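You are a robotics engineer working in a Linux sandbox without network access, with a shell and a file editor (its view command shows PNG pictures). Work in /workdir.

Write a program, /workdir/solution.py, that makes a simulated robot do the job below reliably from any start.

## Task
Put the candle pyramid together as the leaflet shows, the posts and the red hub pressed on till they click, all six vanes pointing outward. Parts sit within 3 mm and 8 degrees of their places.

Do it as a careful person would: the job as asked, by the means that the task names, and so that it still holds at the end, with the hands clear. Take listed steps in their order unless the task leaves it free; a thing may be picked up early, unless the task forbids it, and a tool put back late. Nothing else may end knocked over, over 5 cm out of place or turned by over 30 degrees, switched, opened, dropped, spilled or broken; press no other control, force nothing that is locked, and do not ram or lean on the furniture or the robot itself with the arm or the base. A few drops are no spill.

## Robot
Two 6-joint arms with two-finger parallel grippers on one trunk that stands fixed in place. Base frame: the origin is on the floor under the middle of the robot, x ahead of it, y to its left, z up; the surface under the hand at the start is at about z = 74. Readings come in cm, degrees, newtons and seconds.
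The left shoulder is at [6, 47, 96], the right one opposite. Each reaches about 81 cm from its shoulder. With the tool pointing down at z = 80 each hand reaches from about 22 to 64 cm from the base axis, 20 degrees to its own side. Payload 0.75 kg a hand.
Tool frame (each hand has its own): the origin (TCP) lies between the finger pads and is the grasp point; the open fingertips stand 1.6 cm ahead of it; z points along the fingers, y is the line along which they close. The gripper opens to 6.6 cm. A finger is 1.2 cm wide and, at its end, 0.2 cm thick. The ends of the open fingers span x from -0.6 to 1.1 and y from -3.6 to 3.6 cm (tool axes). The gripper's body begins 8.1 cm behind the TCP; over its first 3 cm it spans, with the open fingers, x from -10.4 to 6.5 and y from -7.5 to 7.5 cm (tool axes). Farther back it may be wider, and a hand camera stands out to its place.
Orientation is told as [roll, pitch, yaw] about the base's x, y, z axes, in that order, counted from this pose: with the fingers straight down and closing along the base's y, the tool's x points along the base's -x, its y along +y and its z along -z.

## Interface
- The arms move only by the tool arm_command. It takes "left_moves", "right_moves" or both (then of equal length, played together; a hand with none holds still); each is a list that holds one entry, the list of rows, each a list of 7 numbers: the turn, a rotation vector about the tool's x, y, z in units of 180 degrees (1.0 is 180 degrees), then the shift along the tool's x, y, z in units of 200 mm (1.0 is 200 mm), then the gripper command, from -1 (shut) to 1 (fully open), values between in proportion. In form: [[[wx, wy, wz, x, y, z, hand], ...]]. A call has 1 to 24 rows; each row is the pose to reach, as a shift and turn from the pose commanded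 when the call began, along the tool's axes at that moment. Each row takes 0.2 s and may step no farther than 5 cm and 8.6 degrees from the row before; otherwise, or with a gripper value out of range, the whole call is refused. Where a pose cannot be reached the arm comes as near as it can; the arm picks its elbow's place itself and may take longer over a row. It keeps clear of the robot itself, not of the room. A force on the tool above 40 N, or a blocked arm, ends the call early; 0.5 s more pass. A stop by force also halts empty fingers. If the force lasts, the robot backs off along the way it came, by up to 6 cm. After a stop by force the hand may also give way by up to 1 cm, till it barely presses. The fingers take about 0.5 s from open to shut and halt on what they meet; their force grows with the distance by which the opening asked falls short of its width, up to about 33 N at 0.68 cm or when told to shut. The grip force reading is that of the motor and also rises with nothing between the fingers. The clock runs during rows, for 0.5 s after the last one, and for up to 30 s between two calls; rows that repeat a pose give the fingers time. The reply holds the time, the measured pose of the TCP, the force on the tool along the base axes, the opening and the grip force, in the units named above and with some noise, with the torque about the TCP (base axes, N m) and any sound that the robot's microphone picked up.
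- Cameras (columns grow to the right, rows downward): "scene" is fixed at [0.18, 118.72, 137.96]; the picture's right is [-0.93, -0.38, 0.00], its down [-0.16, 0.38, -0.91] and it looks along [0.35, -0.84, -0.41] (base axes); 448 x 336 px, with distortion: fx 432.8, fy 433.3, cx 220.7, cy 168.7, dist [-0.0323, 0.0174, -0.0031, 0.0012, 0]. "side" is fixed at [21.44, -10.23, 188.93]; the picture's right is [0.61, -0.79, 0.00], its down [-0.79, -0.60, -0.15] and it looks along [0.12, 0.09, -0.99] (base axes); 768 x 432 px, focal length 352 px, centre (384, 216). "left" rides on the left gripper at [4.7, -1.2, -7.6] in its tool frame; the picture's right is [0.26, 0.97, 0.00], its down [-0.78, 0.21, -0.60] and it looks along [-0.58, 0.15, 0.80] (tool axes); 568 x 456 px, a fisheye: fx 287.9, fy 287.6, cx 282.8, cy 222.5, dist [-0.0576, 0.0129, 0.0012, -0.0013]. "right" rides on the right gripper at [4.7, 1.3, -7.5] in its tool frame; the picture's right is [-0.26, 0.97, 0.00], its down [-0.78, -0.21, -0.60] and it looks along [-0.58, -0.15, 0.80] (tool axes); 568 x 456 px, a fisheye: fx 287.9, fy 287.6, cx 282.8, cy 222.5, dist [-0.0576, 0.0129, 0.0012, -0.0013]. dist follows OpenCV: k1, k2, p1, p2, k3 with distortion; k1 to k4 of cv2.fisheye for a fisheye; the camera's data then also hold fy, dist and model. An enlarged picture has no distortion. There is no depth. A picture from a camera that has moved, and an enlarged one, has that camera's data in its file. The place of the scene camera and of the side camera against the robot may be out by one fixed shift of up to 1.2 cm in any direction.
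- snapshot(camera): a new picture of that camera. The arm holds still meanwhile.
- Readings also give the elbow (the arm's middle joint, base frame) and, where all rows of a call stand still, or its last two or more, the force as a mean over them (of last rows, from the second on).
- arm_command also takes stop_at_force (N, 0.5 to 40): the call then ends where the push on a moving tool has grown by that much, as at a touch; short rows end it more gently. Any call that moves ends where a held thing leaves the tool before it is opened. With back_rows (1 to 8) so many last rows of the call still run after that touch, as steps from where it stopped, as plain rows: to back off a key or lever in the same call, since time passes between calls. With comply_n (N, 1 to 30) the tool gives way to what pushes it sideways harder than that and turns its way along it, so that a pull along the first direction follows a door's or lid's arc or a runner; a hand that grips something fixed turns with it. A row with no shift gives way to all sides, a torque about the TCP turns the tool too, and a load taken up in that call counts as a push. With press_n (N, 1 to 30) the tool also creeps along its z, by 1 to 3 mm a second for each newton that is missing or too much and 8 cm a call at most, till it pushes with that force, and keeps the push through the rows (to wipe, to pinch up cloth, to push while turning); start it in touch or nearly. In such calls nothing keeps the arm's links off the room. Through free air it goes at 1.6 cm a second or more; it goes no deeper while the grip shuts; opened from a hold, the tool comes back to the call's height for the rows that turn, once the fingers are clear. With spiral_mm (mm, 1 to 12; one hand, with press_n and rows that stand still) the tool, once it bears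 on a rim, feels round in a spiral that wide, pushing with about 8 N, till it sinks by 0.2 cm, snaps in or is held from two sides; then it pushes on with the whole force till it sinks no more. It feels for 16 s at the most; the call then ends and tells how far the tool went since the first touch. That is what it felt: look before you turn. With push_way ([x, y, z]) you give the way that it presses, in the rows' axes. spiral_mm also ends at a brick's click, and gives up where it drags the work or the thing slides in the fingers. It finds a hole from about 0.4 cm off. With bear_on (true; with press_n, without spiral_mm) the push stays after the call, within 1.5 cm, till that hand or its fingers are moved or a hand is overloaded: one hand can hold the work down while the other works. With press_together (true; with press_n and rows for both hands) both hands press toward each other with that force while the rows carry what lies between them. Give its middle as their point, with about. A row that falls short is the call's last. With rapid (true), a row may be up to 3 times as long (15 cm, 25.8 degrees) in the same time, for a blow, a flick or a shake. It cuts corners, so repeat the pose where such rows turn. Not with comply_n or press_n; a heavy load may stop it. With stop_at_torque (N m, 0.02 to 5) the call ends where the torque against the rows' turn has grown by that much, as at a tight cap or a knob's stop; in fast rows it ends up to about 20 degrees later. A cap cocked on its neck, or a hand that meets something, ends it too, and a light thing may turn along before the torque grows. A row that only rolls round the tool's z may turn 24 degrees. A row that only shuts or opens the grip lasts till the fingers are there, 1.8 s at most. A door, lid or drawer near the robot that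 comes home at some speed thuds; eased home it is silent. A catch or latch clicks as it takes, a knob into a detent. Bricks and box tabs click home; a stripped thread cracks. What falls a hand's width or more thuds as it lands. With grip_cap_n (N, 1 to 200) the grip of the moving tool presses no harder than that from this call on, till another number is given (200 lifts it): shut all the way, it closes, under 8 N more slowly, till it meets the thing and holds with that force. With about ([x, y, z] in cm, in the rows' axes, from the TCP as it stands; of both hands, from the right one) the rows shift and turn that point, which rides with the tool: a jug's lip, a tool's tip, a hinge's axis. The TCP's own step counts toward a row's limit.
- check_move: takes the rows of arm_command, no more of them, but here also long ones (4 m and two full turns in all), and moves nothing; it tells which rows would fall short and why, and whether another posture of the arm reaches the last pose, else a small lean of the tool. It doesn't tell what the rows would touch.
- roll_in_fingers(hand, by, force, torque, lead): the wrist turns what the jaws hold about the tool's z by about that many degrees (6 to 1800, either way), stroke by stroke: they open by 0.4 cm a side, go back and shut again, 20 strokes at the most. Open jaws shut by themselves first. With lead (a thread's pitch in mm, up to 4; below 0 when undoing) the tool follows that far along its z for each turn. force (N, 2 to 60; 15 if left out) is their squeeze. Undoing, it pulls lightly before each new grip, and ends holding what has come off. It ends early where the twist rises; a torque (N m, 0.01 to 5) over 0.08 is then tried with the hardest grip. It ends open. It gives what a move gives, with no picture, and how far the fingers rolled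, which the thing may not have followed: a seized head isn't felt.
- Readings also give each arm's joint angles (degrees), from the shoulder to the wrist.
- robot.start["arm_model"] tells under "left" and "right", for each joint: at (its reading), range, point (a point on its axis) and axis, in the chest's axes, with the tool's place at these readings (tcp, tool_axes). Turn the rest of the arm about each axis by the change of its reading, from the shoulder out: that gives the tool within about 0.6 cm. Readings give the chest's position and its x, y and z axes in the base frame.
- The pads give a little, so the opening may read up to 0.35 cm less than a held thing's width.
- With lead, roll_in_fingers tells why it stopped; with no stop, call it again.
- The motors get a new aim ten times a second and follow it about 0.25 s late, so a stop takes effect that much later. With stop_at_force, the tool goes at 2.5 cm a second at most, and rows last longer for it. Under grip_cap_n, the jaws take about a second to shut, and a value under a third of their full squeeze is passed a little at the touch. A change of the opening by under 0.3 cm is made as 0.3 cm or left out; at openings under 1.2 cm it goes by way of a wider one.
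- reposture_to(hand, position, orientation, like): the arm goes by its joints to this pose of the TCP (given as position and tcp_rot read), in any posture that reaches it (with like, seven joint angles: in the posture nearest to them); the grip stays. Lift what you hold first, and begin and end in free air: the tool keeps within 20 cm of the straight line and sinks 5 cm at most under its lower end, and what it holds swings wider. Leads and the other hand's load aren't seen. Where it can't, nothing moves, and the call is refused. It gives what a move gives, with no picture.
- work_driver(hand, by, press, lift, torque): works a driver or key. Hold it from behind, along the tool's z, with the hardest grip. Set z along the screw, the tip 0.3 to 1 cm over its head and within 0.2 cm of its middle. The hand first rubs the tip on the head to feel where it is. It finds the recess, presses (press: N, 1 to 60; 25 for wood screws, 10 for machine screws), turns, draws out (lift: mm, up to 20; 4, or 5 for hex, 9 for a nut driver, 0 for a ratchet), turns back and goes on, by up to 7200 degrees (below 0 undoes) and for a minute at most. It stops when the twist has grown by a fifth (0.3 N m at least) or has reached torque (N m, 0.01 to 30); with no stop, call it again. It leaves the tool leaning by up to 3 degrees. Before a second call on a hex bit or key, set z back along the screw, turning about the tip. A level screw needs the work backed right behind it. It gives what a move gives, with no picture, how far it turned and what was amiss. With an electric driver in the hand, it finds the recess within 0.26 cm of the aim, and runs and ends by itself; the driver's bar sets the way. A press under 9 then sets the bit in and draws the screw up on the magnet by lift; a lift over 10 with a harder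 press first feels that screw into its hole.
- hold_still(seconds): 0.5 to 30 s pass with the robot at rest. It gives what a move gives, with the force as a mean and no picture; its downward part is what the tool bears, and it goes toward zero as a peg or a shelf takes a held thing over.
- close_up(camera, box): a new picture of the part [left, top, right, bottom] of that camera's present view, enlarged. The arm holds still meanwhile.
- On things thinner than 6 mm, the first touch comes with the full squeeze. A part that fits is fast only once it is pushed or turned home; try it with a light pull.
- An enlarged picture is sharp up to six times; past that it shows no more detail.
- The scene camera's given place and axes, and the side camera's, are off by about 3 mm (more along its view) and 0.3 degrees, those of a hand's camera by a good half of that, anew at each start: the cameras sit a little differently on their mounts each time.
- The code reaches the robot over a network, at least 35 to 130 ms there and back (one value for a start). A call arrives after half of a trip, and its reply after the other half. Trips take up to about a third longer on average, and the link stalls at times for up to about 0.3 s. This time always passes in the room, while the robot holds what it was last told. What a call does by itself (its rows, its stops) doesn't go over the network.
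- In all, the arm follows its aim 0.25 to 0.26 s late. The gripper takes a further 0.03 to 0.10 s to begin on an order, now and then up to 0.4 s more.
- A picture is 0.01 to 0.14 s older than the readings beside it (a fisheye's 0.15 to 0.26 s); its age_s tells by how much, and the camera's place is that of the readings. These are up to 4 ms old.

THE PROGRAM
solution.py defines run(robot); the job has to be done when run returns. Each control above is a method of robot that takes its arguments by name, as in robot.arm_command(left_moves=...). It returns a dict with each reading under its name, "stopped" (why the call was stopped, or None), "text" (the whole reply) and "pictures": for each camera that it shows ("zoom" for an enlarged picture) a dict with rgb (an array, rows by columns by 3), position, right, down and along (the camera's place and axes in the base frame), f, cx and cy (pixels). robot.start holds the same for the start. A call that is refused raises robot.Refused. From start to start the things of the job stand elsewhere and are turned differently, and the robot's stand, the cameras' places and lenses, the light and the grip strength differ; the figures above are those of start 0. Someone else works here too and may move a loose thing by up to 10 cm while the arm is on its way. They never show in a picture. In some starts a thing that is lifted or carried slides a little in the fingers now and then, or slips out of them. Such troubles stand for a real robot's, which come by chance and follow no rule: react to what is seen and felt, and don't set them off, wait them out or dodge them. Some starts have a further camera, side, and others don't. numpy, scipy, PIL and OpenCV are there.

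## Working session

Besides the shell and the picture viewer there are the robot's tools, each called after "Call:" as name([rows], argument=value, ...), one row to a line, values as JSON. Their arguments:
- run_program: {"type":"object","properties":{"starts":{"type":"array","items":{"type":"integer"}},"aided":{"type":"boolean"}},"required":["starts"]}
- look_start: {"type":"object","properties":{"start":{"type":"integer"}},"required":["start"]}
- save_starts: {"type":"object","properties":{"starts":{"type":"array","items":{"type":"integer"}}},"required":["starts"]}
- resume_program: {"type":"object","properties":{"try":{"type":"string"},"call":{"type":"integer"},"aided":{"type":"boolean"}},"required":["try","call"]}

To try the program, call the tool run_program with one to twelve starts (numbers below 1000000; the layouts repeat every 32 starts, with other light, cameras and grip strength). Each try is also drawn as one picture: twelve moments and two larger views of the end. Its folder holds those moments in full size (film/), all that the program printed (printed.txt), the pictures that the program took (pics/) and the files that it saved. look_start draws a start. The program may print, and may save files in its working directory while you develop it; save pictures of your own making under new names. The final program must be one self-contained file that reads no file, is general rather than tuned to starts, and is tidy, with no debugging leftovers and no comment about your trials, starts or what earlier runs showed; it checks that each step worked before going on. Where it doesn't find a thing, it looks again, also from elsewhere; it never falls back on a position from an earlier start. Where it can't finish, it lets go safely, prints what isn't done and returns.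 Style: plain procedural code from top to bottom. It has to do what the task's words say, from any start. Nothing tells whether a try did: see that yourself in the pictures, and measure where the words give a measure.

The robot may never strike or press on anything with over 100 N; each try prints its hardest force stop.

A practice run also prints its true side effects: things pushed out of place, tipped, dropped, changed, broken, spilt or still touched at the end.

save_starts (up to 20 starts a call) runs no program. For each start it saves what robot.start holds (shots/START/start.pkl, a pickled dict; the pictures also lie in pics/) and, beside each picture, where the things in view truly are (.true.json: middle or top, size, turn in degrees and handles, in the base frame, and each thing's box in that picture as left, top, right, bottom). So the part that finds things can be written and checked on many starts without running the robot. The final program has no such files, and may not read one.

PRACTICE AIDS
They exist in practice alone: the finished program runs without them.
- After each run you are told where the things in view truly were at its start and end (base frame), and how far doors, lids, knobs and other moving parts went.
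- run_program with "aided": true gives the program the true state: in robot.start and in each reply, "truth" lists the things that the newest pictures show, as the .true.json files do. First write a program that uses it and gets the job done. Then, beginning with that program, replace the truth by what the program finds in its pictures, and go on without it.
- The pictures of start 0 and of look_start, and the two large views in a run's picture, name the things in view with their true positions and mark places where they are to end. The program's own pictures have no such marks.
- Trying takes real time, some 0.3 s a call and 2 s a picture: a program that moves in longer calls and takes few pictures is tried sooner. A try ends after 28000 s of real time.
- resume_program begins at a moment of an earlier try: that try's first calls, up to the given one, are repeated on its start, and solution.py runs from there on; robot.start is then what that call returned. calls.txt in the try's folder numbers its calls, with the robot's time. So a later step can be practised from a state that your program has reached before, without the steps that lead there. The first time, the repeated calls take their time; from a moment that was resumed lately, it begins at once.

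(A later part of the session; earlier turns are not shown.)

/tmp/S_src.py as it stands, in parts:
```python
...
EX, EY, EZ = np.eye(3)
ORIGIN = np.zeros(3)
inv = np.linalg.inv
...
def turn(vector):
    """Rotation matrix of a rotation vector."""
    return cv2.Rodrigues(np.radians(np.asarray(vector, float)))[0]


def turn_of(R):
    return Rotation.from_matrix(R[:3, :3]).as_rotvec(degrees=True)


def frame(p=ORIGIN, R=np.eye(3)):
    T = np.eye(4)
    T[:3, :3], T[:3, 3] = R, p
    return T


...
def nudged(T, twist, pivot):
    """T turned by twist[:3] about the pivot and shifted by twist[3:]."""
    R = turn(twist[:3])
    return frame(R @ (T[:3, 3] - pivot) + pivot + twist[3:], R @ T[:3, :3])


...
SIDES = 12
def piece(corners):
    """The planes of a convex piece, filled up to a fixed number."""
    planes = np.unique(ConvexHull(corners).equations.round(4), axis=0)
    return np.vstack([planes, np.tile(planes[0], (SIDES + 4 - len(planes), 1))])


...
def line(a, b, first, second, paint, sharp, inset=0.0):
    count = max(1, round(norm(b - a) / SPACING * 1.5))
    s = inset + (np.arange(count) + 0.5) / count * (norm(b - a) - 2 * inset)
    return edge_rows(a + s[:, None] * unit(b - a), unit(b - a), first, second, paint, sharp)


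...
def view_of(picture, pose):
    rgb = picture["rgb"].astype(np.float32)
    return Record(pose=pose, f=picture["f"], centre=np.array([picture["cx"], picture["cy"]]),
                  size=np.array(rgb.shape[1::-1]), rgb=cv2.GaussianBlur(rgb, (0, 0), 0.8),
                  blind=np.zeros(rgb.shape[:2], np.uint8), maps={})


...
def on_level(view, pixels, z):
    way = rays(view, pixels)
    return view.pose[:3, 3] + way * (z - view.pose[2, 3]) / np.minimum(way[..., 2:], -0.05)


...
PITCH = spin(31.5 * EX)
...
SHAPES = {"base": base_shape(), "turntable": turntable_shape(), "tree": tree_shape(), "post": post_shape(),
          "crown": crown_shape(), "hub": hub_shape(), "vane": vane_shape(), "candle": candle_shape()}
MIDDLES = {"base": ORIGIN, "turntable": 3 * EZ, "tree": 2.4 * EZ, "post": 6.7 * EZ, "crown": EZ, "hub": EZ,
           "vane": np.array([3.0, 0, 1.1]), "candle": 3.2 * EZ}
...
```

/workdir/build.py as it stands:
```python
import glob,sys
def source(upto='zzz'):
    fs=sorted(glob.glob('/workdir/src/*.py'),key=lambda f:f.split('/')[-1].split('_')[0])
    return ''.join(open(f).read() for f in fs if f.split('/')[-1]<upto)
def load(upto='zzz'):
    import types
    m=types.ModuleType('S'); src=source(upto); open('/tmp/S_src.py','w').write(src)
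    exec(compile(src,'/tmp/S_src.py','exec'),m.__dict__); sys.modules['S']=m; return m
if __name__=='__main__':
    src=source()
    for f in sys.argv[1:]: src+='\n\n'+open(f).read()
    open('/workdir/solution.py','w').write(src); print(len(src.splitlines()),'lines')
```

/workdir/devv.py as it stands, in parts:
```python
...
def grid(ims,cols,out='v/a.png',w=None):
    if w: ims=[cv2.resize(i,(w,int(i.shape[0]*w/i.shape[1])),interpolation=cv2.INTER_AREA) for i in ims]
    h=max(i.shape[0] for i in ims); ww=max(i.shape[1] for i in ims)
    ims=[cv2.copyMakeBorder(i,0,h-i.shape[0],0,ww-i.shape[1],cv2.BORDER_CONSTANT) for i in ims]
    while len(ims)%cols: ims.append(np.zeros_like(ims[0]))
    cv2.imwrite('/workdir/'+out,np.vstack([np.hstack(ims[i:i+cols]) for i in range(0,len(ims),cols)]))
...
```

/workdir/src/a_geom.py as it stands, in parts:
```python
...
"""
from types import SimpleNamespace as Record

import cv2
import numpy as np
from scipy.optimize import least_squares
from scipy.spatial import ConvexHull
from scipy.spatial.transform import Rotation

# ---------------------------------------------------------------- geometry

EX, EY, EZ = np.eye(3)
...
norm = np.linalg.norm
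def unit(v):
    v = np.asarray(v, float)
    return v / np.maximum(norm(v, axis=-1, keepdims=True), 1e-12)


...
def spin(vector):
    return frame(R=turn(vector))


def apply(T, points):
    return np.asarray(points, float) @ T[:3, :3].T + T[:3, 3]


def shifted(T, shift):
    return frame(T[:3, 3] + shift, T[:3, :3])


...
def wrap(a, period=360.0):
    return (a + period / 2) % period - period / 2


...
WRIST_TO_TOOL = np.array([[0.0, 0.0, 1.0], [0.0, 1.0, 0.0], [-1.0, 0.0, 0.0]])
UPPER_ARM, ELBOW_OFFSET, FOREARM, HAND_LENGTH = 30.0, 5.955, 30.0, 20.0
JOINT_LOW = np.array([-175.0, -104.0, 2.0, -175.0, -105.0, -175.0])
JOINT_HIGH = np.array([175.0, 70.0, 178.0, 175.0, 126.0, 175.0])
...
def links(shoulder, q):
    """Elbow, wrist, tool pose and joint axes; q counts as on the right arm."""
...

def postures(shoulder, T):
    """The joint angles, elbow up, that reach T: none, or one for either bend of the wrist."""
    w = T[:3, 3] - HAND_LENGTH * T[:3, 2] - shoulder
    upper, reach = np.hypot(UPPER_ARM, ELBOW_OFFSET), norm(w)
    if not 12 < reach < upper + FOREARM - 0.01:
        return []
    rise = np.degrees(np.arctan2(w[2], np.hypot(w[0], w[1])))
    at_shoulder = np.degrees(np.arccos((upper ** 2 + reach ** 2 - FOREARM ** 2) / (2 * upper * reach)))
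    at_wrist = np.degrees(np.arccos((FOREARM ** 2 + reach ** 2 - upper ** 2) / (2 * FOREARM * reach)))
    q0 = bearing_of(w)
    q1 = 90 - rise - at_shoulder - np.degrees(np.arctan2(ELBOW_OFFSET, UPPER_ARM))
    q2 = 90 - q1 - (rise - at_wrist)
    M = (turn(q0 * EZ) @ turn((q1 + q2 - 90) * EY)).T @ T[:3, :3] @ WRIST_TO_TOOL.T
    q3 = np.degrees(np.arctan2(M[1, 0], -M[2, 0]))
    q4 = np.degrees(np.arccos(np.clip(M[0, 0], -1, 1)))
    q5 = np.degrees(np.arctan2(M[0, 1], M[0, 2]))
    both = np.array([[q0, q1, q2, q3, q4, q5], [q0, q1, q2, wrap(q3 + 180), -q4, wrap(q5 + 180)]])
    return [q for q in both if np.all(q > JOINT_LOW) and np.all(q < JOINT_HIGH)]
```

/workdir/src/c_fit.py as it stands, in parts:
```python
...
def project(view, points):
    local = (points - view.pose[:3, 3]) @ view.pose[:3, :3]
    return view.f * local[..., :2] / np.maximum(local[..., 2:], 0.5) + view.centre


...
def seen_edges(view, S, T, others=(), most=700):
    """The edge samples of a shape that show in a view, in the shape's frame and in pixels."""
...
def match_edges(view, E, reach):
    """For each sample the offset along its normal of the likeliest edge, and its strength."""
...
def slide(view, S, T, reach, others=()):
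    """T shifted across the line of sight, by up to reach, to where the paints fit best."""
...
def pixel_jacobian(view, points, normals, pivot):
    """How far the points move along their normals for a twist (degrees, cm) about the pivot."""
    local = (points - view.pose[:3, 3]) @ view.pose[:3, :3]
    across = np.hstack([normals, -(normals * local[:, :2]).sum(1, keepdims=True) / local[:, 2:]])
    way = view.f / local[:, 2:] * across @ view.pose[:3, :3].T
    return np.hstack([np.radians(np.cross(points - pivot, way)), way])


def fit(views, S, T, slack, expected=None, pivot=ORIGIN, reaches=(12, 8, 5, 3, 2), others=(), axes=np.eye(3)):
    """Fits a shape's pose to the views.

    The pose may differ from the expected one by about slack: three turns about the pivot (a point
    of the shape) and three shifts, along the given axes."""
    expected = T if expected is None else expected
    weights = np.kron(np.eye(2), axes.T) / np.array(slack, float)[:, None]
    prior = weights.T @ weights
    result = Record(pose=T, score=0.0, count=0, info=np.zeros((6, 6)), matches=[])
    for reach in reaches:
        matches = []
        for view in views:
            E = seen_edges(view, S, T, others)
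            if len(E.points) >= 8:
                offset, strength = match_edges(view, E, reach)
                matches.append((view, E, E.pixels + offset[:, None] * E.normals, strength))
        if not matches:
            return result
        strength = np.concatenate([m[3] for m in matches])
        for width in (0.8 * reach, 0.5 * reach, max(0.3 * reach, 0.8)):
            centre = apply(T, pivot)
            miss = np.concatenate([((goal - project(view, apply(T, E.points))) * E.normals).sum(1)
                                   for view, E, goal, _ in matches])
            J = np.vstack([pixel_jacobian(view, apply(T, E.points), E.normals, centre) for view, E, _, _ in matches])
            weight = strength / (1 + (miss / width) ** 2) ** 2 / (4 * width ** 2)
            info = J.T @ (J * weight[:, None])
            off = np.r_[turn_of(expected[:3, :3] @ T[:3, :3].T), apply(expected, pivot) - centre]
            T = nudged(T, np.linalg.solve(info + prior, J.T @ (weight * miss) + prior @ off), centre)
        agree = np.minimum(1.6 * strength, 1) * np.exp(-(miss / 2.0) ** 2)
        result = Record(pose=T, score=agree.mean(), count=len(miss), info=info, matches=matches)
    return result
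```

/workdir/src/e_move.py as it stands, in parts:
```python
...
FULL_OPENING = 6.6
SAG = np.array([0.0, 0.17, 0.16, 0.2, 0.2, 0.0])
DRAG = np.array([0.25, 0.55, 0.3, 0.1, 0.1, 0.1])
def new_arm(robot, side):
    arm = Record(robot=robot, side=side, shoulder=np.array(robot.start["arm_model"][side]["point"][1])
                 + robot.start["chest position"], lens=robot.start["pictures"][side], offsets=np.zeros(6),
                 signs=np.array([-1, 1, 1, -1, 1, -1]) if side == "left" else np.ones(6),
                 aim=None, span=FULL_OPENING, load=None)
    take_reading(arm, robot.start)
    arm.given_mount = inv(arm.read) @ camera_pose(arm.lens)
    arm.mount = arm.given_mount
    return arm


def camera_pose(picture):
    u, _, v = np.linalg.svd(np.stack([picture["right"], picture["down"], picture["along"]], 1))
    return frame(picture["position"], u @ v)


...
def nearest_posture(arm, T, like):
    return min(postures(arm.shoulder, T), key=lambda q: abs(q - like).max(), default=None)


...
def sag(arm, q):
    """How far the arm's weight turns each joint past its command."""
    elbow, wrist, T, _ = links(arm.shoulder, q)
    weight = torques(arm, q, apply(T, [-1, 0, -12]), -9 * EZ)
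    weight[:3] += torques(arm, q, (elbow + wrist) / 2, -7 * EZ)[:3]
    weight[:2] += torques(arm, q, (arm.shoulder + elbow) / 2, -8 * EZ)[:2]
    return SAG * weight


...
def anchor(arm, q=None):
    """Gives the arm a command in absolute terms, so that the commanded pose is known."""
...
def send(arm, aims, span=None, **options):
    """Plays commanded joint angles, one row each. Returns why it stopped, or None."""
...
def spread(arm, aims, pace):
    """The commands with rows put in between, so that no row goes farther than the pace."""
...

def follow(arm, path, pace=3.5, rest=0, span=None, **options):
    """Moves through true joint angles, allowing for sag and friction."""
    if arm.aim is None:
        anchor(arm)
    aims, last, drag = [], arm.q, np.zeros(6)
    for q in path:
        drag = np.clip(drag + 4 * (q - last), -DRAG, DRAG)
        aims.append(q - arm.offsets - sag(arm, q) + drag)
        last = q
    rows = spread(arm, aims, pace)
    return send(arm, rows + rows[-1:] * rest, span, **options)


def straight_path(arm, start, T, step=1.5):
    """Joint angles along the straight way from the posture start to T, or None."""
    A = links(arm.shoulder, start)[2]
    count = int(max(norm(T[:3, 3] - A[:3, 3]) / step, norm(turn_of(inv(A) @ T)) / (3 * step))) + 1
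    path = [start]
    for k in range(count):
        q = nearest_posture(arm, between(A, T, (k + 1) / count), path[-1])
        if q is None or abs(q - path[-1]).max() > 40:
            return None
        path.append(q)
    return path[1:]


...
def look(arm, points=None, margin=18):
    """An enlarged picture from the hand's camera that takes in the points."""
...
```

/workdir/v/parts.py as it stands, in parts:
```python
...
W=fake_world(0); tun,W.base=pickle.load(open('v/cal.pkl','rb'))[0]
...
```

```bash
cd /workdir && python3 - <<'E'
s=open('src/a_geom.py').read()
a=s.index('def postures(')
s=s[:a]+'''def postures(shoulder, T):
    """The joint angles, elbow up, that reach the poses T with either bend of the wrist; else nan."""
    w = T[..., :3, 3] - HAND_LENGTH * T[..., :3, 2] - shoulder
    upper, reach = np.hypot(UPPER_ARM, ELBOW_OFFSET), norm(w, axis=-1)
    reach = np.where((reach > 12) & (reach < upper + FOREARM - 0.01), reach, np.nan)
    swing, rise = np.arctan2(w[..., 1], w[..., 0]), np.arcsin(w[..., 2] / reach)
    lift = np.pi / 2 - rise - np.arctan2(ELBOW_OFFSET, UPPER_ARM)
    lift -= np.arccos((upper ** 2 + reach ** 2 - FOREARM ** 2) / (2 * upper * reach))
    dip = np.arccos((FOREARM ** 2 + reach ** 2 - upper ** 2) / (2 * FOREARM * reach)) - rise
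    along = np.stack([np.cos(dip) * np.cos(swing), np.cos(dip) * np.sin(swing), -np.sin(dip)], -1)
    across = np.stack([-np.sin(swing), np.cos(swing), 0 * swing], -1)
    M = np.stack([along, across, np.cross(along, across)], -2) @ T[..., :3, :3] @ WRIST_TO_TOOL.T
    q = np.degrees(np.stack([swing, lift, dip + np.pi / 2 - lift, np.arctan2(M[..., 1, 0], -M[..., 2, 0]),
                             np.arccos(np.clip(M[..., 0, 0], -1, 1)), np.arctan2(M[..., 0, 1], M[..., 0, 2])], -1))
    both = np.stack([q, wrap(q * [1, 1, 1, 1, -1, 1] + [0, 0, 0, 180, 0, 180])], -2)
    return np.where(np.all((both > JOINT_LOW) & (both < JOINT_HIGH), -1, keepdims=True), both, np.nan)


def easiest_postures(shoulder, T):
    """For each pose the posture that is farthest from stretch, limits and a straight wrist, and its strain."""
    q = postures(shoulder, T)
    room, bend = np.minimum(q - JOINT_LOW, JOINT_HIGH - q).min(-1), abs(q[..., 4])
    strain = (np.maximum(60 - q[..., 2], 0) / 22) ** 2 + (np.maximum(30 - bend, 0) / 13) ** 2
    strain += (np.maximum(20 - room, 0) / 10) ** 2 + (q[..., 3] / 120) ** 2 + (q[..., 5] / 220) ** 2
    strain = np.where((q[..., 2] > 21) & (bend > 11) & (room > 6), strain, np.inf)
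    return np.where(strain[..., :1] <= strain[..., 1:], q[..., 0, :], q[..., 1, :]), strain.min(-1)
'''
open('src/a_geom.py','w').write(s)
s=open('src/e_move.py').read()
s=s.replace('''    return min(postures(arm.shoulder, T), key=lambda q: abs(q - like).max(), default=None)''','''    reaching = [q for q in postures(arm.shoulder, T) if np.isfinite(q[0])]
    return min(reaching, key=lambda q: abs(q - like).max(), default=None)''')
open('src/e_move.py','w').write(s)
E
cat > v/t1.py <<'E'
from parts import *
a=W.arms['left']; rng=np.random.default_rng(0)
qs=rng.uniform(JOINT_LOW*0.5+[0,0,30,0,0,0],JOINT_HIGH*0.6,(200,6)); T=np.array([links(a.shoulder,q)[2] for q in qs])
t=time.time(); P=postures(a.shoulder,T); print(time.time()-t, np.nanmin(abs(P-qs[:,None]).max(2),1).round(4).max())
t=time.time(); [nearest_posture(a,x,q) for x,q in zip(T,qs)]; print((time.time()-t)/200)
t=time.time(); [links(a.shoulder,q) for q in qs]; print((time.time()-t)/200)
st=pickle.load(open('shots/0/start.pkl','rb')); p=st['pictures']['side']; v=view_of(p,camera_pose(p))
for px in ((265,362),(90,60),(340,245),(515,360),(440,440),(190,70),(305,165)): print(px,[on_level(v,px,z)[:2] for z in (74,83.3)])
p=st['pictures']['scene']; im=cv2.resize(p['rgb'][:,:,::-1],None,fx=2,fy=2,interpolation=cv2.INTER_CUBIC); im2=cv2.resize(st['pictures']['side']['rgb'][:,:560,::-1],None,fx=1.55,fy=1.55)
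grid([np.clip(255*(i/255.)**0.7,0,255).astype(np.uint8) for i in (im,im2)],2)
E
./py v/t1.py
```

```text
0.0004742145538330078 196.5852
7.669687271118164e-05
5.300283432006836e-05
(265, 362) [array([-23.96,   1.7 ]), array([-20.28,   0.74])]
(90, 60) [array([ 16.26, 116.7 ]), array([ 16.68, 106.42])]
(340, 245) [array([18.71,  5.76]), array([18.93,  4.46])]
(515, 360) [array([ 23.75, -59.81]), array([ 23.57, -55.79])]
(440, 440) [array([ -9.04, -54.77]), array([ -6.57, -51.17])]
(190, 70) [array([34.89, 86.01]), array([33.8 , 78.23])]
(305, 165) [array([32.68, 31.93]), array([31.77, 28.51])]
```

View /workdir/v/a.png

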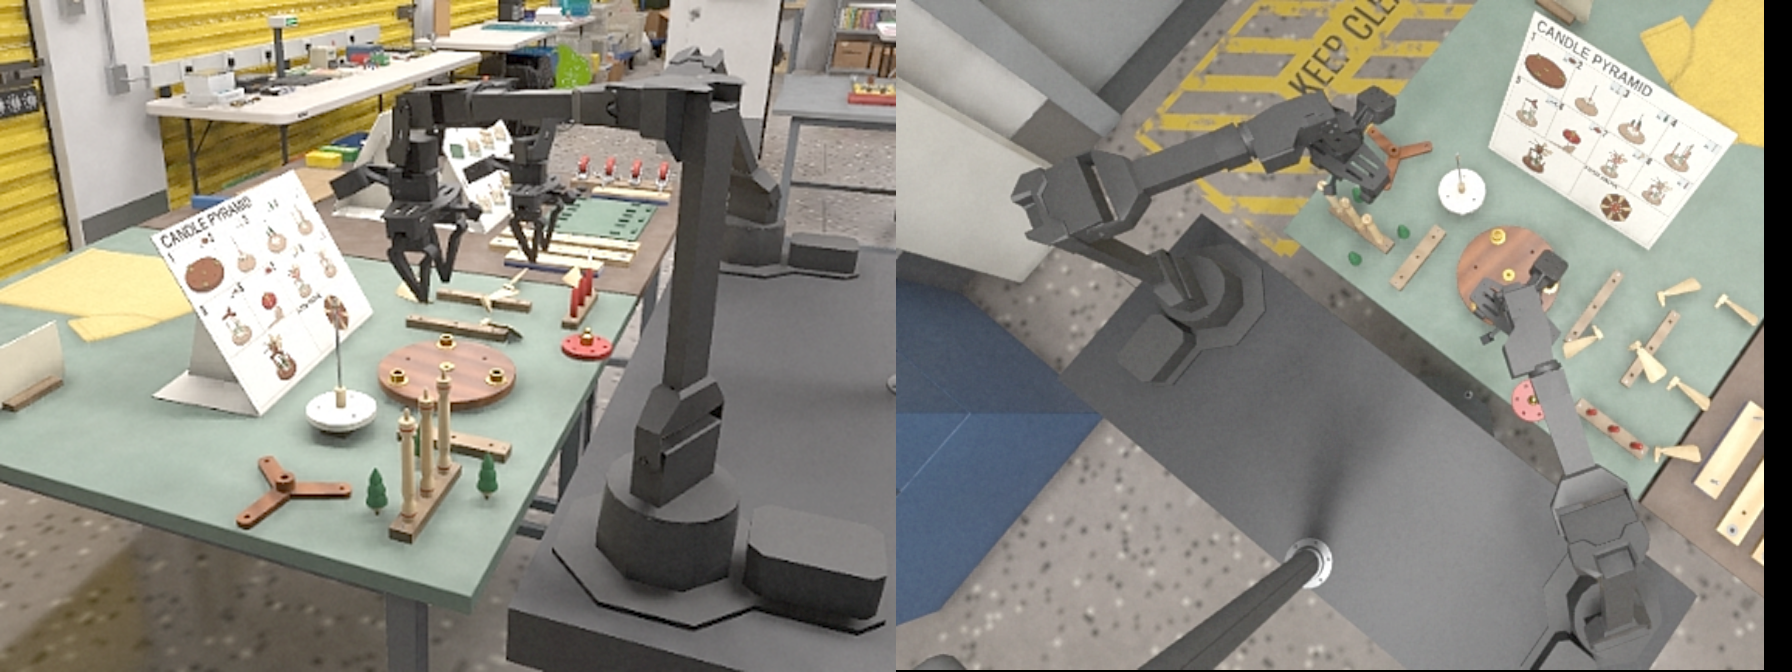

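```bash
cd /workdir && cat > src/g_room.py <<'E'


# --------------------------------------------------------- keeping clear of things

FAR = 2.5


def box_corners(xs, ys, zs):
    return np.array([(x, y, z) for x in xs for y in ys for z in zs], float)


def cloud_of(bodies, spacing):
    """Points on the faces of convex bodies."""
    points = []
    for corners in bodies:
        for a, b, c in corners[ConvexHull(corners).simplices]:
            count = int(1.5 * max(norm(b - a), norm(c - b), norm(a - c)) / spacing) + 1
            u, v = np.mgrid[:count + 1, :count + 1].reshape(2, -1) / count
            points.append((a + u[:, None] * (b - a) + v[:, None] * (c - a))[u + v < 1.001])
    points = np.vstack(points)
    return points[np.unique((points / spacing).round(), axis=0, return_index=True)[1]].astype(np.float32)


def solid(bodies, spacing):
    corners = np.vstack(bodies)
    return Record(planes=np.array([piece(c) for c in bodies], np.float32), corners=corners, low=corners.min(0),
                  high=corners.max(0), bodies=bodies, cloud=cloud_of(bodies, spacing))


def finger_corners(span):
    cuts = ((1.6, -0.5, 0.85, 0, 0.2), (-4.3, -2.7, 2.8, 0.3, 3.1), (-7, -2.7, 2.8, 0.3, 3.1))
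    finger = np.vstack([box_corners((x0, x1), (span / 2 + y0, span / 2 + y1), [z]) for z, x0, x1, y0, y1 in cuts])
    return [finger, finger * [1, -1, 1]]


@lru_cache(None)
def hand_solid(span):
    """The fingers as they are, and the rest of the hand with some room around it."""
    camera_box = np.vstack([box_corners([x], (-3, 3), zs) for x, zs in ((-11.2, (-9.1, -13.2)), (-6, (-10.8, -14.2)),
                                                                        (-3, (-10.8, -13.5)))])
    return solid(finger_corners(span) + [box_corners((-2.7, 2.7), (-7.9, 7.9), (-6.7, -10.6)),
                                         box_corners((2, 6.9), (-3.1, 3.1), (-6.6, -10.3)), camera_box,
                                         box_corners((-4.3, 3.6), (-3.4, 3.4), (-8.5, -24))], 1.0)


SOLIDS = {kind: solid(S.corners, 0.6 if kind == "base" else 0.35) for kind, S in SHAPES.items()}
STAND = cloud_of([box_corners((14, 18), (-58, 58), (74, 84))], 1.2)


def gap(body, T, cloud):
    """The distance from a solid at the pose T to the nearest point of the cloud, up to FAR."""
    local = (cloud - T[:3, 3].astype(np.float32)) @ T[:3, :3].astype(np.float32)
    local = local[((local > body.low - FAR) & (local < body.high + FAR)).all(1)]
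    if not len(local):
        return FAR
    planes = body.planes.transpose(1, 0, 2)
    return min(FAR, (planes[..., :3] @ local.T + planes[..., 3:]).max(0).min())


def pose_of(part):
    if part.holder:
        return part.holder.pose @ part.grip
    return pose_of(part.parent) @ part.seat if part.parent else part.pose


def limb_points(arm, q):
    """Points along the middle of the upper arm and the forearm."""
    elbow, wrist = links(arm.shoulder, q)[:2]
    return np.vstack([np.linspace(arm.shoulder, elbow, 9), np.linspace(elbow, wrist, 9)])


def room_for(world, arm, without=()):
    """What an arm has to keep clear of."""
    clouds = [STAND, world.fixtures] + [apply(pose_of(part), SOLIDS[part.kind].cloud) for part in world.parts
                                        if part.holder is not arm and not any(part is p for p in without)]
    other = other_arm(world, arm)
    clouds.append(apply(other.pose, hand_solid(round(other.opening, 1)).cloud))
    clouds += [limb_points(other, other.q) + 4 * way for way in np.vstack([np.eye(3), -np.eye(3)])]
    return Record(cloud=np.vstack(clouds).astype(np.float32), table=world.table)


def other_arm(world, arm):
    return world.arms["left" if arm.side == "right" else "right"]


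def body_gap(room, body, T):
    return min(gap(body, T, room.cloud), (body.corners @ T[2, :3]).min() + T[2, 3] - room.table)


def arm_gap(room, arm, q, span, load=None):
    """How far the forearm, the hand and what it holds stay from everything else."""
    elbow, wrist, T, _ = links(arm.shoulder, q)
    least = body_gap(room, hand_solid(round(span, 1)), T)
    if load and least > 0:
        least = min(least, body_gap(room, SOLIDS[load.kind], T @ load.grip))
    if least > 0:
        way, off = unit(elbow - wrist).astype(np.float32), room.cloud - wrist.astype(np.float32)
        along = off @ way
        near = np.einsum("ij,ij->i", off, off) - along ** 2 + (along - np.clip(along, 0, FOREARM)) ** 2
        least = min(least, np.sqrt(max(near.min(), 0)) - 4.5)
    return least


def travel(arm, q0, q1):
    """About how far any point of the hand goes between two postures."""
    return norm((q1 - q0) * [1.0, 1.0, 0.8, 0.35, 0.38, 0.25])


def route(world, arm, goal, span):
    """Postures that lead clear of everything to the goal, or None."""
    room = room_for(world, arm)
    ends = [arm.q, goal]
    end_gaps = [arm_gap(room, arm, q, span, arm.load) for q in ends]

    def free(q):
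        wanted = min([2.0] + [g - 0.15 + 0.25 * travel(arm, q, end) for g, end in zip(end_gaps, ends)])
        return arm_gap(room, arm, q, span, arm.load) >= wanted

    def passable(q0, q1):
        shares = np.linspace(0, 1, int(travel(arm, q0, q1) / 1.5) + 3)[1:-1]
        return all(free(q0 + share * (q1 - q0)) for share in world.chance.permutation(shares))

    nodes, lengths = list(ends), {}
    for batch in range(6):
        for end in ends:
            T = links(arm.shoulder, end)[2]
            for up, back in ((4, 0), (9, 0), (16, 3), (24, 6), (0, 5), (3, 10), (10, 12)):
                shift = up * EZ - back * T[:3, 2] + world.chance.normal(0, 2 * batch, 3)
                q = nearest_posture(arm, shifted(T, shift) @ spin(world.chance.normal(0, 8 * batch, 3)), end)
                if q is not None and free(q):
                    nodes.append(q)
        while True:
            table = [[lengths.get((min(i, k), max(i, k)), travel(arm, a, b) + 6) for k, b in enumerate(nodes)]
                     for i, a in enumerate(nodes)]
            total, before = dijkstra(table, indices=0, return_predecessors=True)
            if not np.isfinite(total[1]):
                break
            chain = [1]
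            while chain[0]:
                chain.insert(0, before[chain[0]])
            legs = [leg for leg in map(tuple, np.sort([chain[:-1], chain[1:]], 0).T) if leg not in lengths]
            for i, k in legs:
                lengths[i, k] = table[i][k] if passable(nodes[i], nodes[k]) else np.inf
                if np.isinf(lengths[i, k]):
                    break
            else:
                return [nodes[k] for k in chain[1:]]
    return None
E
python3 - <<'E'
s=open('/workdir/src/a_geom.py').read()
s=s.replace("from types import SimpleNamespace as Record\n","from functools import lru_cache\n")
s=s.replace("from scipy.optimize import least_squares\n","from scipy.sparse.csgraph import dijkstra\n")
s=s.replace('''# ---------------------------------------------------------------- geometry
''','''
class Record:
    """A bundle of named values."""

    def __init__(self, **values):
        self.__dict__.update(values)


# ---------------------------------------------------------------- geometry
''')
open('/workdir/src/a_geom.py','w').write(s)
E
cat > v/t1.py <<'E'
import time; t=time.time()
from devv import *
print(time.time()-t,{k:len(s.cloud) for k,s in SOLIDS.items()},len(STAND),len(hand_solid(3.0).cloud))
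t=time.time(); hand_solid(2.0); print(time.time()-t)
E
./py v/t1.py
```

```text
0.7249572277069092 {'base': 2455, 'turntable': 2641, 'tree': 483, 'post': 823, 'crown': 1613, 'hub': 1430, 'vane': 542, 'candle': 307} 2162 1362
0.012337923049926758
```

```bash
cd /workdir && python3 - <<'E'
s=open('src/c_fit.py').read()
a=s.index('def fit(views')
s=s[:a]+'''def fit(views, S, T, slack, expected=None, pivot=ORIGIN, reaches=(12, 8, 5, 3, 2), others=(), axes=np.eye(3)):
    """Fits a shape's pose to the views.

    The pose may differ from the expected one by about slack: three turns about the pivot (a point
    of the shape) and three shifts, along the given axes."""
    expected = T if expected is None else expected
    weights = np.kron(np.eye(2), axes.T) / np.array(slack, float)[:, None]
    prior = weights.T @ weights
    result = Record(pose=T, score=0.0, count=0, info=np.zeros((6, 6)))
    for reach in reaches:
        matches = []
        for view in views:
            E = seen_edges(view, S, T, others)
            if len(E.points) >= 8:
                E.view, E.grain = view, max(1, view.f / norm(apply(T, pivot) - view.pose[:3, 3]) / 36)
                offset, E.strength = match_edges(view, E, round(reach * E.grain))
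                E.goal = E.pixels + offset[:, None] * E.normals
                matches.append(E)
        if not matches:
            return result
        strength = np.concatenate([E.strength for E in matches])
        for width in (0.8 * reach, 0.5 * reach, max(0.3 * reach, 0.8)):
            centre = apply(T, pivot)
            miss = np.concatenate([((E.goal - project(E.view, apply(T, E.points))) * E.normals).sum(1) / E.grain
                                   for E in matches])
            J = np.vstack([pixel_jacobian(E.view, apply(T, E.points), E.normals, centre) / E.grain for E in matches])
            weight = strength / (1 + (miss / width) ** 2) ** 2 / (4 * width ** 2)
            info = J.T @ (J * weight[:, None])
            off = np.r_[turn_of(expected[:3, :3] @ T[:3, :3].T), apply(expected, pivot) - centre]
            T = nudged(T, np.linalg.solve(info + prior, J.T @ (weight * miss) + prior @ off), centre)
        agree = np.minimum(1.6 * strength, 1) * np.exp(-(miss / 2.0) ** 2)
        result = Record(pose=T, score=agree.mean(), count=len(miss), info=info)
    return result
'''
open('src/c_fit.py','w').write(s)
s=open('src/e_move.py').read()
a=s.index('def follow('); b=s.index('def straight_path(')
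s=s[:a]+'''def follow(arm, path, pace=3.5, rest=2, span=None, free=True, **options):
    """Moves through true joint angles, allowing for sag and friction, and learns from where it ends."""
    if arm.aim is None:
        anchor(arm)
    aims, start = [], arm.q
    pull = np.clip((arm.aim + arm.offsets + sag(arm, start) - start) / arm.drag, -1, 1)
    for last, q in zip([start, *path], path):
        pull = np.where(abs(q - last) > 0.04, np.sign(q - last), pull)
        aims.append(q - arm.offsets - sag(arm, q) + pull * arm.drag)
    rows = spread(arm, aims, pace)
    stop = send(arm, rows + rows[-1:] * rest, span, **options)
    miss = arm.q - path[-1]
    if stop or abs(miss).max() > 6:
        arm.aim = None
        return stop or "fell short"
    if free and rest:
        arm.bias = arm.bias + 0.7 * np.clip(miss, -0.5, 0.5) * (abs(arm.q - start) > 0.15)
    return None


'''+s[b:]
s=s.replace("    return SAG * weight\n","    return SAG * weight + arm.bias\n")
s=s.replace("aim=None, span=FULL_OPENING, load=None)","bias=np.zeros(6), drag=DRAG, aim=None, span=FULL_OPENING, load=None)")
s=s.replace("SAG = np.array([0.0, 0.17, 0.16, 0.2, 0.2, 0.0])","SAG = np.array([0.0, 0.14, 0.16, 0.3, 0.3, 0.0])")
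open('src/e_move.py','w').write(s)
E
cat > src/h_plan.py <<'E'


# ------------------------------------------------------------ choosing grasps

def pinches(point, closing, toward, leans, width, cost=0.0, depth=0.0, final=True):
    """Grasps on a point that lies depth ahead of the TCP, leaning about the closing line."""
    grasps = []
    for lean in leans:
        z = turn(lean * np.asarray(closing)) @ toward
        for y in (closing, -closing):
            x = np.cross(y, z)
            T = frame(point - depth * z - 0.1 * x, np.stack([x, y, z], 1))
            grasps.append(Record(pose=T, width=width, cost=cost + 0.8 * (x[2] > 0.2), final=final))
    return grasps


def upright_pinches(spots, leans):
    return [g for height, width, cost, depth in spots for g in pinches(height * EZ, EY, -EZ, leans, width, cost, depth)]


def vane_pinches():
    normal, across = PITCH[:3, 2], PITCH[:3, 1]
    grasps = pinches(1.05 * EZ, EY, -EZ, range(-60, 61, 15), 1.2, 0, 0.8)
    grasps += pinches(-0.65 * EZ, EX, EZ, range(-135, 136, 15), 0.66, 0.5, 1.3, False)
    grasps += pinches(0.38 * EZ, EZ, EX, range(-150, 151, 15), 3.2, 1.0, 1.3, False)
    for along, out in ((4.5, 0.4), (6.8, 1.0)):
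        for sign in (1, -1):
            point = along * EX + 1.18 * EZ - sign * out * across
            grasps += pinches(point, normal, sign * across, sign * np.arange(-45, 91, 15), 0.25, 0.3, 0.6, False)
    return grasps


LEANS = (0, 15, 25, 35, 45, 55, 65, 75, 85, 95, 110, 130, 150, 180)
GRASPS = {
    "turntable": upright_pinches([(13.5, 0.5, 0, 0), (10, 0.5, 0.2, 0), (3.6, 1.6, 1, 0.8)], LEANS),
    "tree": upright_pinches([(2.7, 2.3, 0, 0), (2.7, 2.3, 0.6, 0.9), (4.1, 1.7, 1, 0.7)], LEANS),
    "post": upright_pinches([(9.3, 1.6, 0, 0), (6.5, 1.6, 0, 0), (12.4, 1.8, 0.6, 0), (4.3, 1.6, 0.5, 0),
                             (9.3, 1.6, 1, 1.0), (4.3, 1.6, 1.2, 1.0), (12.4, 1.8, 1.4, 0.9)], LEANS),
    "crown": [g for along in (3.3, 5) for g in pinches(along * EX + 0.55 * EZ, EY, -EZ, range(-180, 180, 10), 2.4, 0, 1.3)],
    "hub": upright_pinches([(2.35, 2.2, 0, 0.9)], LEANS[:7]),
    "vane": vane_pinches(),
    "candle": upright_pinches([(4.6, 1.35, 0, 0), (4.8, 1.35, 0.7, 1.1), (1.3, 1.35, 1.2, 1.1)], LEANS),
}
SPINS = {"turntable": 15, "tree": 15, "post": 15, "crown": 120, "hub": 15, "vane": 360, "candle": 10}
HOVER = {"turntable": 2.4, "tree": 2.0, "post": 2.4, "crown": 6.3, "hub": 2.2, "vane": 2.2, "candle": 2.5}
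BACK = 5.0


def spins(kind):
    return np.array([spin(a * EZ) for a in range(0, 360, SPINS[kind])])


def open_span(width, room=2.0):
    return min(width + room, FULL_OPENING)


def backed(T, distance):
    return shifted(T, -distance * T[:3, 2])


def stance_cost(room, arm, q, span, rise):
    """What it costs in nearness to things to come in along the fingers to q, and to rise from there."""
    T, cost = links(arm.shoulder, q)[2], 0.0
    for pose, wanted in ((T, 0.7), (backed(T, BACK / 2), 1.2), (backed(T, BACK), 1.8), (shifted(T, rise * EZ), 1.2)):
        near = nearest_posture(arm, pose, q)
        if near is None or abs(near - q).max() > 45 or abs(near[4]) < 8 or near[2] < 18:
            return np.inf
        least = arm_gap(room, arm, near, span)
        if least < 0.03:
            return np.inf
        cost += 1.5 * max(1 - least / wanted, 0) ** 2
    return cost


def best_stance(room, arm, poses, span, rise, limit=np.inf):
    """The cheapest of the tool poses, with its posture and cost."""
    q, strain = easiest_postures(arm.shoulder, poses)
    best = Record(cost=np.inf)
    for k in np.argsort(strain):
        if strain[k] >= min(best.cost, limit):
            break
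        cost = strain[k] + stance_cost(room, arm, q[k], span, rise)
        if cost < best.cost:
            best = Record(cost=cost, pose=poses[k], q=q[k], index=k)
    return best


for kind, grasps in GRASPS.items():
    grasps[:] = [g for g in grasps if all(
        gap(hand_solid(round(open_span(g.width, 1.2), 1)), backed(g.pose, back), SOLIDS[kind].cloud) > 0.1
        for back in (0, 1.5, 3))]
E
cat > src/i_see.py <<'E'


# ------------------------------------------------------- seeing known parts

def blockers(world, views, part):
    """The pieces of the hands and of other things that may hide the part from the views."""
    things = [(hand_solid(round(arm.opening, 1)), arm.pose, 2 if any(v.arm is arm for v in views) else None)
              for arm in world.arms.values()]
    things += [(SOLIDS[p.kind], pose_of(p), None) for p in world.parts if p is not part]
    target, pieces = apply(pose_of(part), SOLIDS[part.kind].corners), [np.zeros((0, SIDES + 4, 4))]
    for body, T, count in things:
        for view in views:
            box, pixels = project(view, target), project(view, apply(T, body.corners))
            if np.all(pixels.max(0) > box.min(0) - 20) and np.all(pixels.min(0) < box.max(0) + 20):
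                pieces.append(body.planes[:count] @ inv(T))
                break
    return np.concatenate(pieces)


def look_at(arm, *parts):
    return look(arm, np.vstack([apply(pose_of(p), SOLIDS[p.kind].corners) for p in parts]), 25)


def refit(world, views, part, slack, search=0.0, axes=np.eye(3)):
    """Fits a part near its believed pose; with search, also where its colours show up to that far off."""
    S, T, others = SHAPES[part.kind], pose_of(part), blockers(world, views, part)
    best = fit(views, S, T, slack, T, MIDDLES[part.kind], (18, 12, 8, 5, 3, 2), others, axes)
    if search:
        start = slide(views[0], S, T, search, others)
        if norm(apply(start, MIDDLES[part.kind]) - apply(best.pose, MIDDLES[part.kind])) > 0.1:
            found = fit(views, S, start, slack, start, MIDDLES[part.kind], (18, 12, 8, 5, 3, 2), others, axes)
            best = found if found.score > best.score + 0.02 else best
    return best
E
cat > v/t1.py <<'E'
import time; t=time.time()
from devv import *
print(time.time()-t,{k:len(g) for k,g in GRASPS.items()})
E
./py v/t1.py; grep -n "" runs/013_start0/calls.txt | head -8 | cut -c1-150
```

```text
1.193183422088623 {'turntable': 43, 'tree': 84, 'post': 155, 'crown': 112, 'hub': 10, 'vane': 164, 'candle': 84}
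1:1 0.8 s reposture_to
2:2 1.6 s reposture_to
3:3 6.0 s arm_command
4:4 9.5 s arm_command
5:5 11.1 s arm_command
6:6 11.2 s close_up
7:7 11.3 s close_up
8:8 13.1 s arm_command
```

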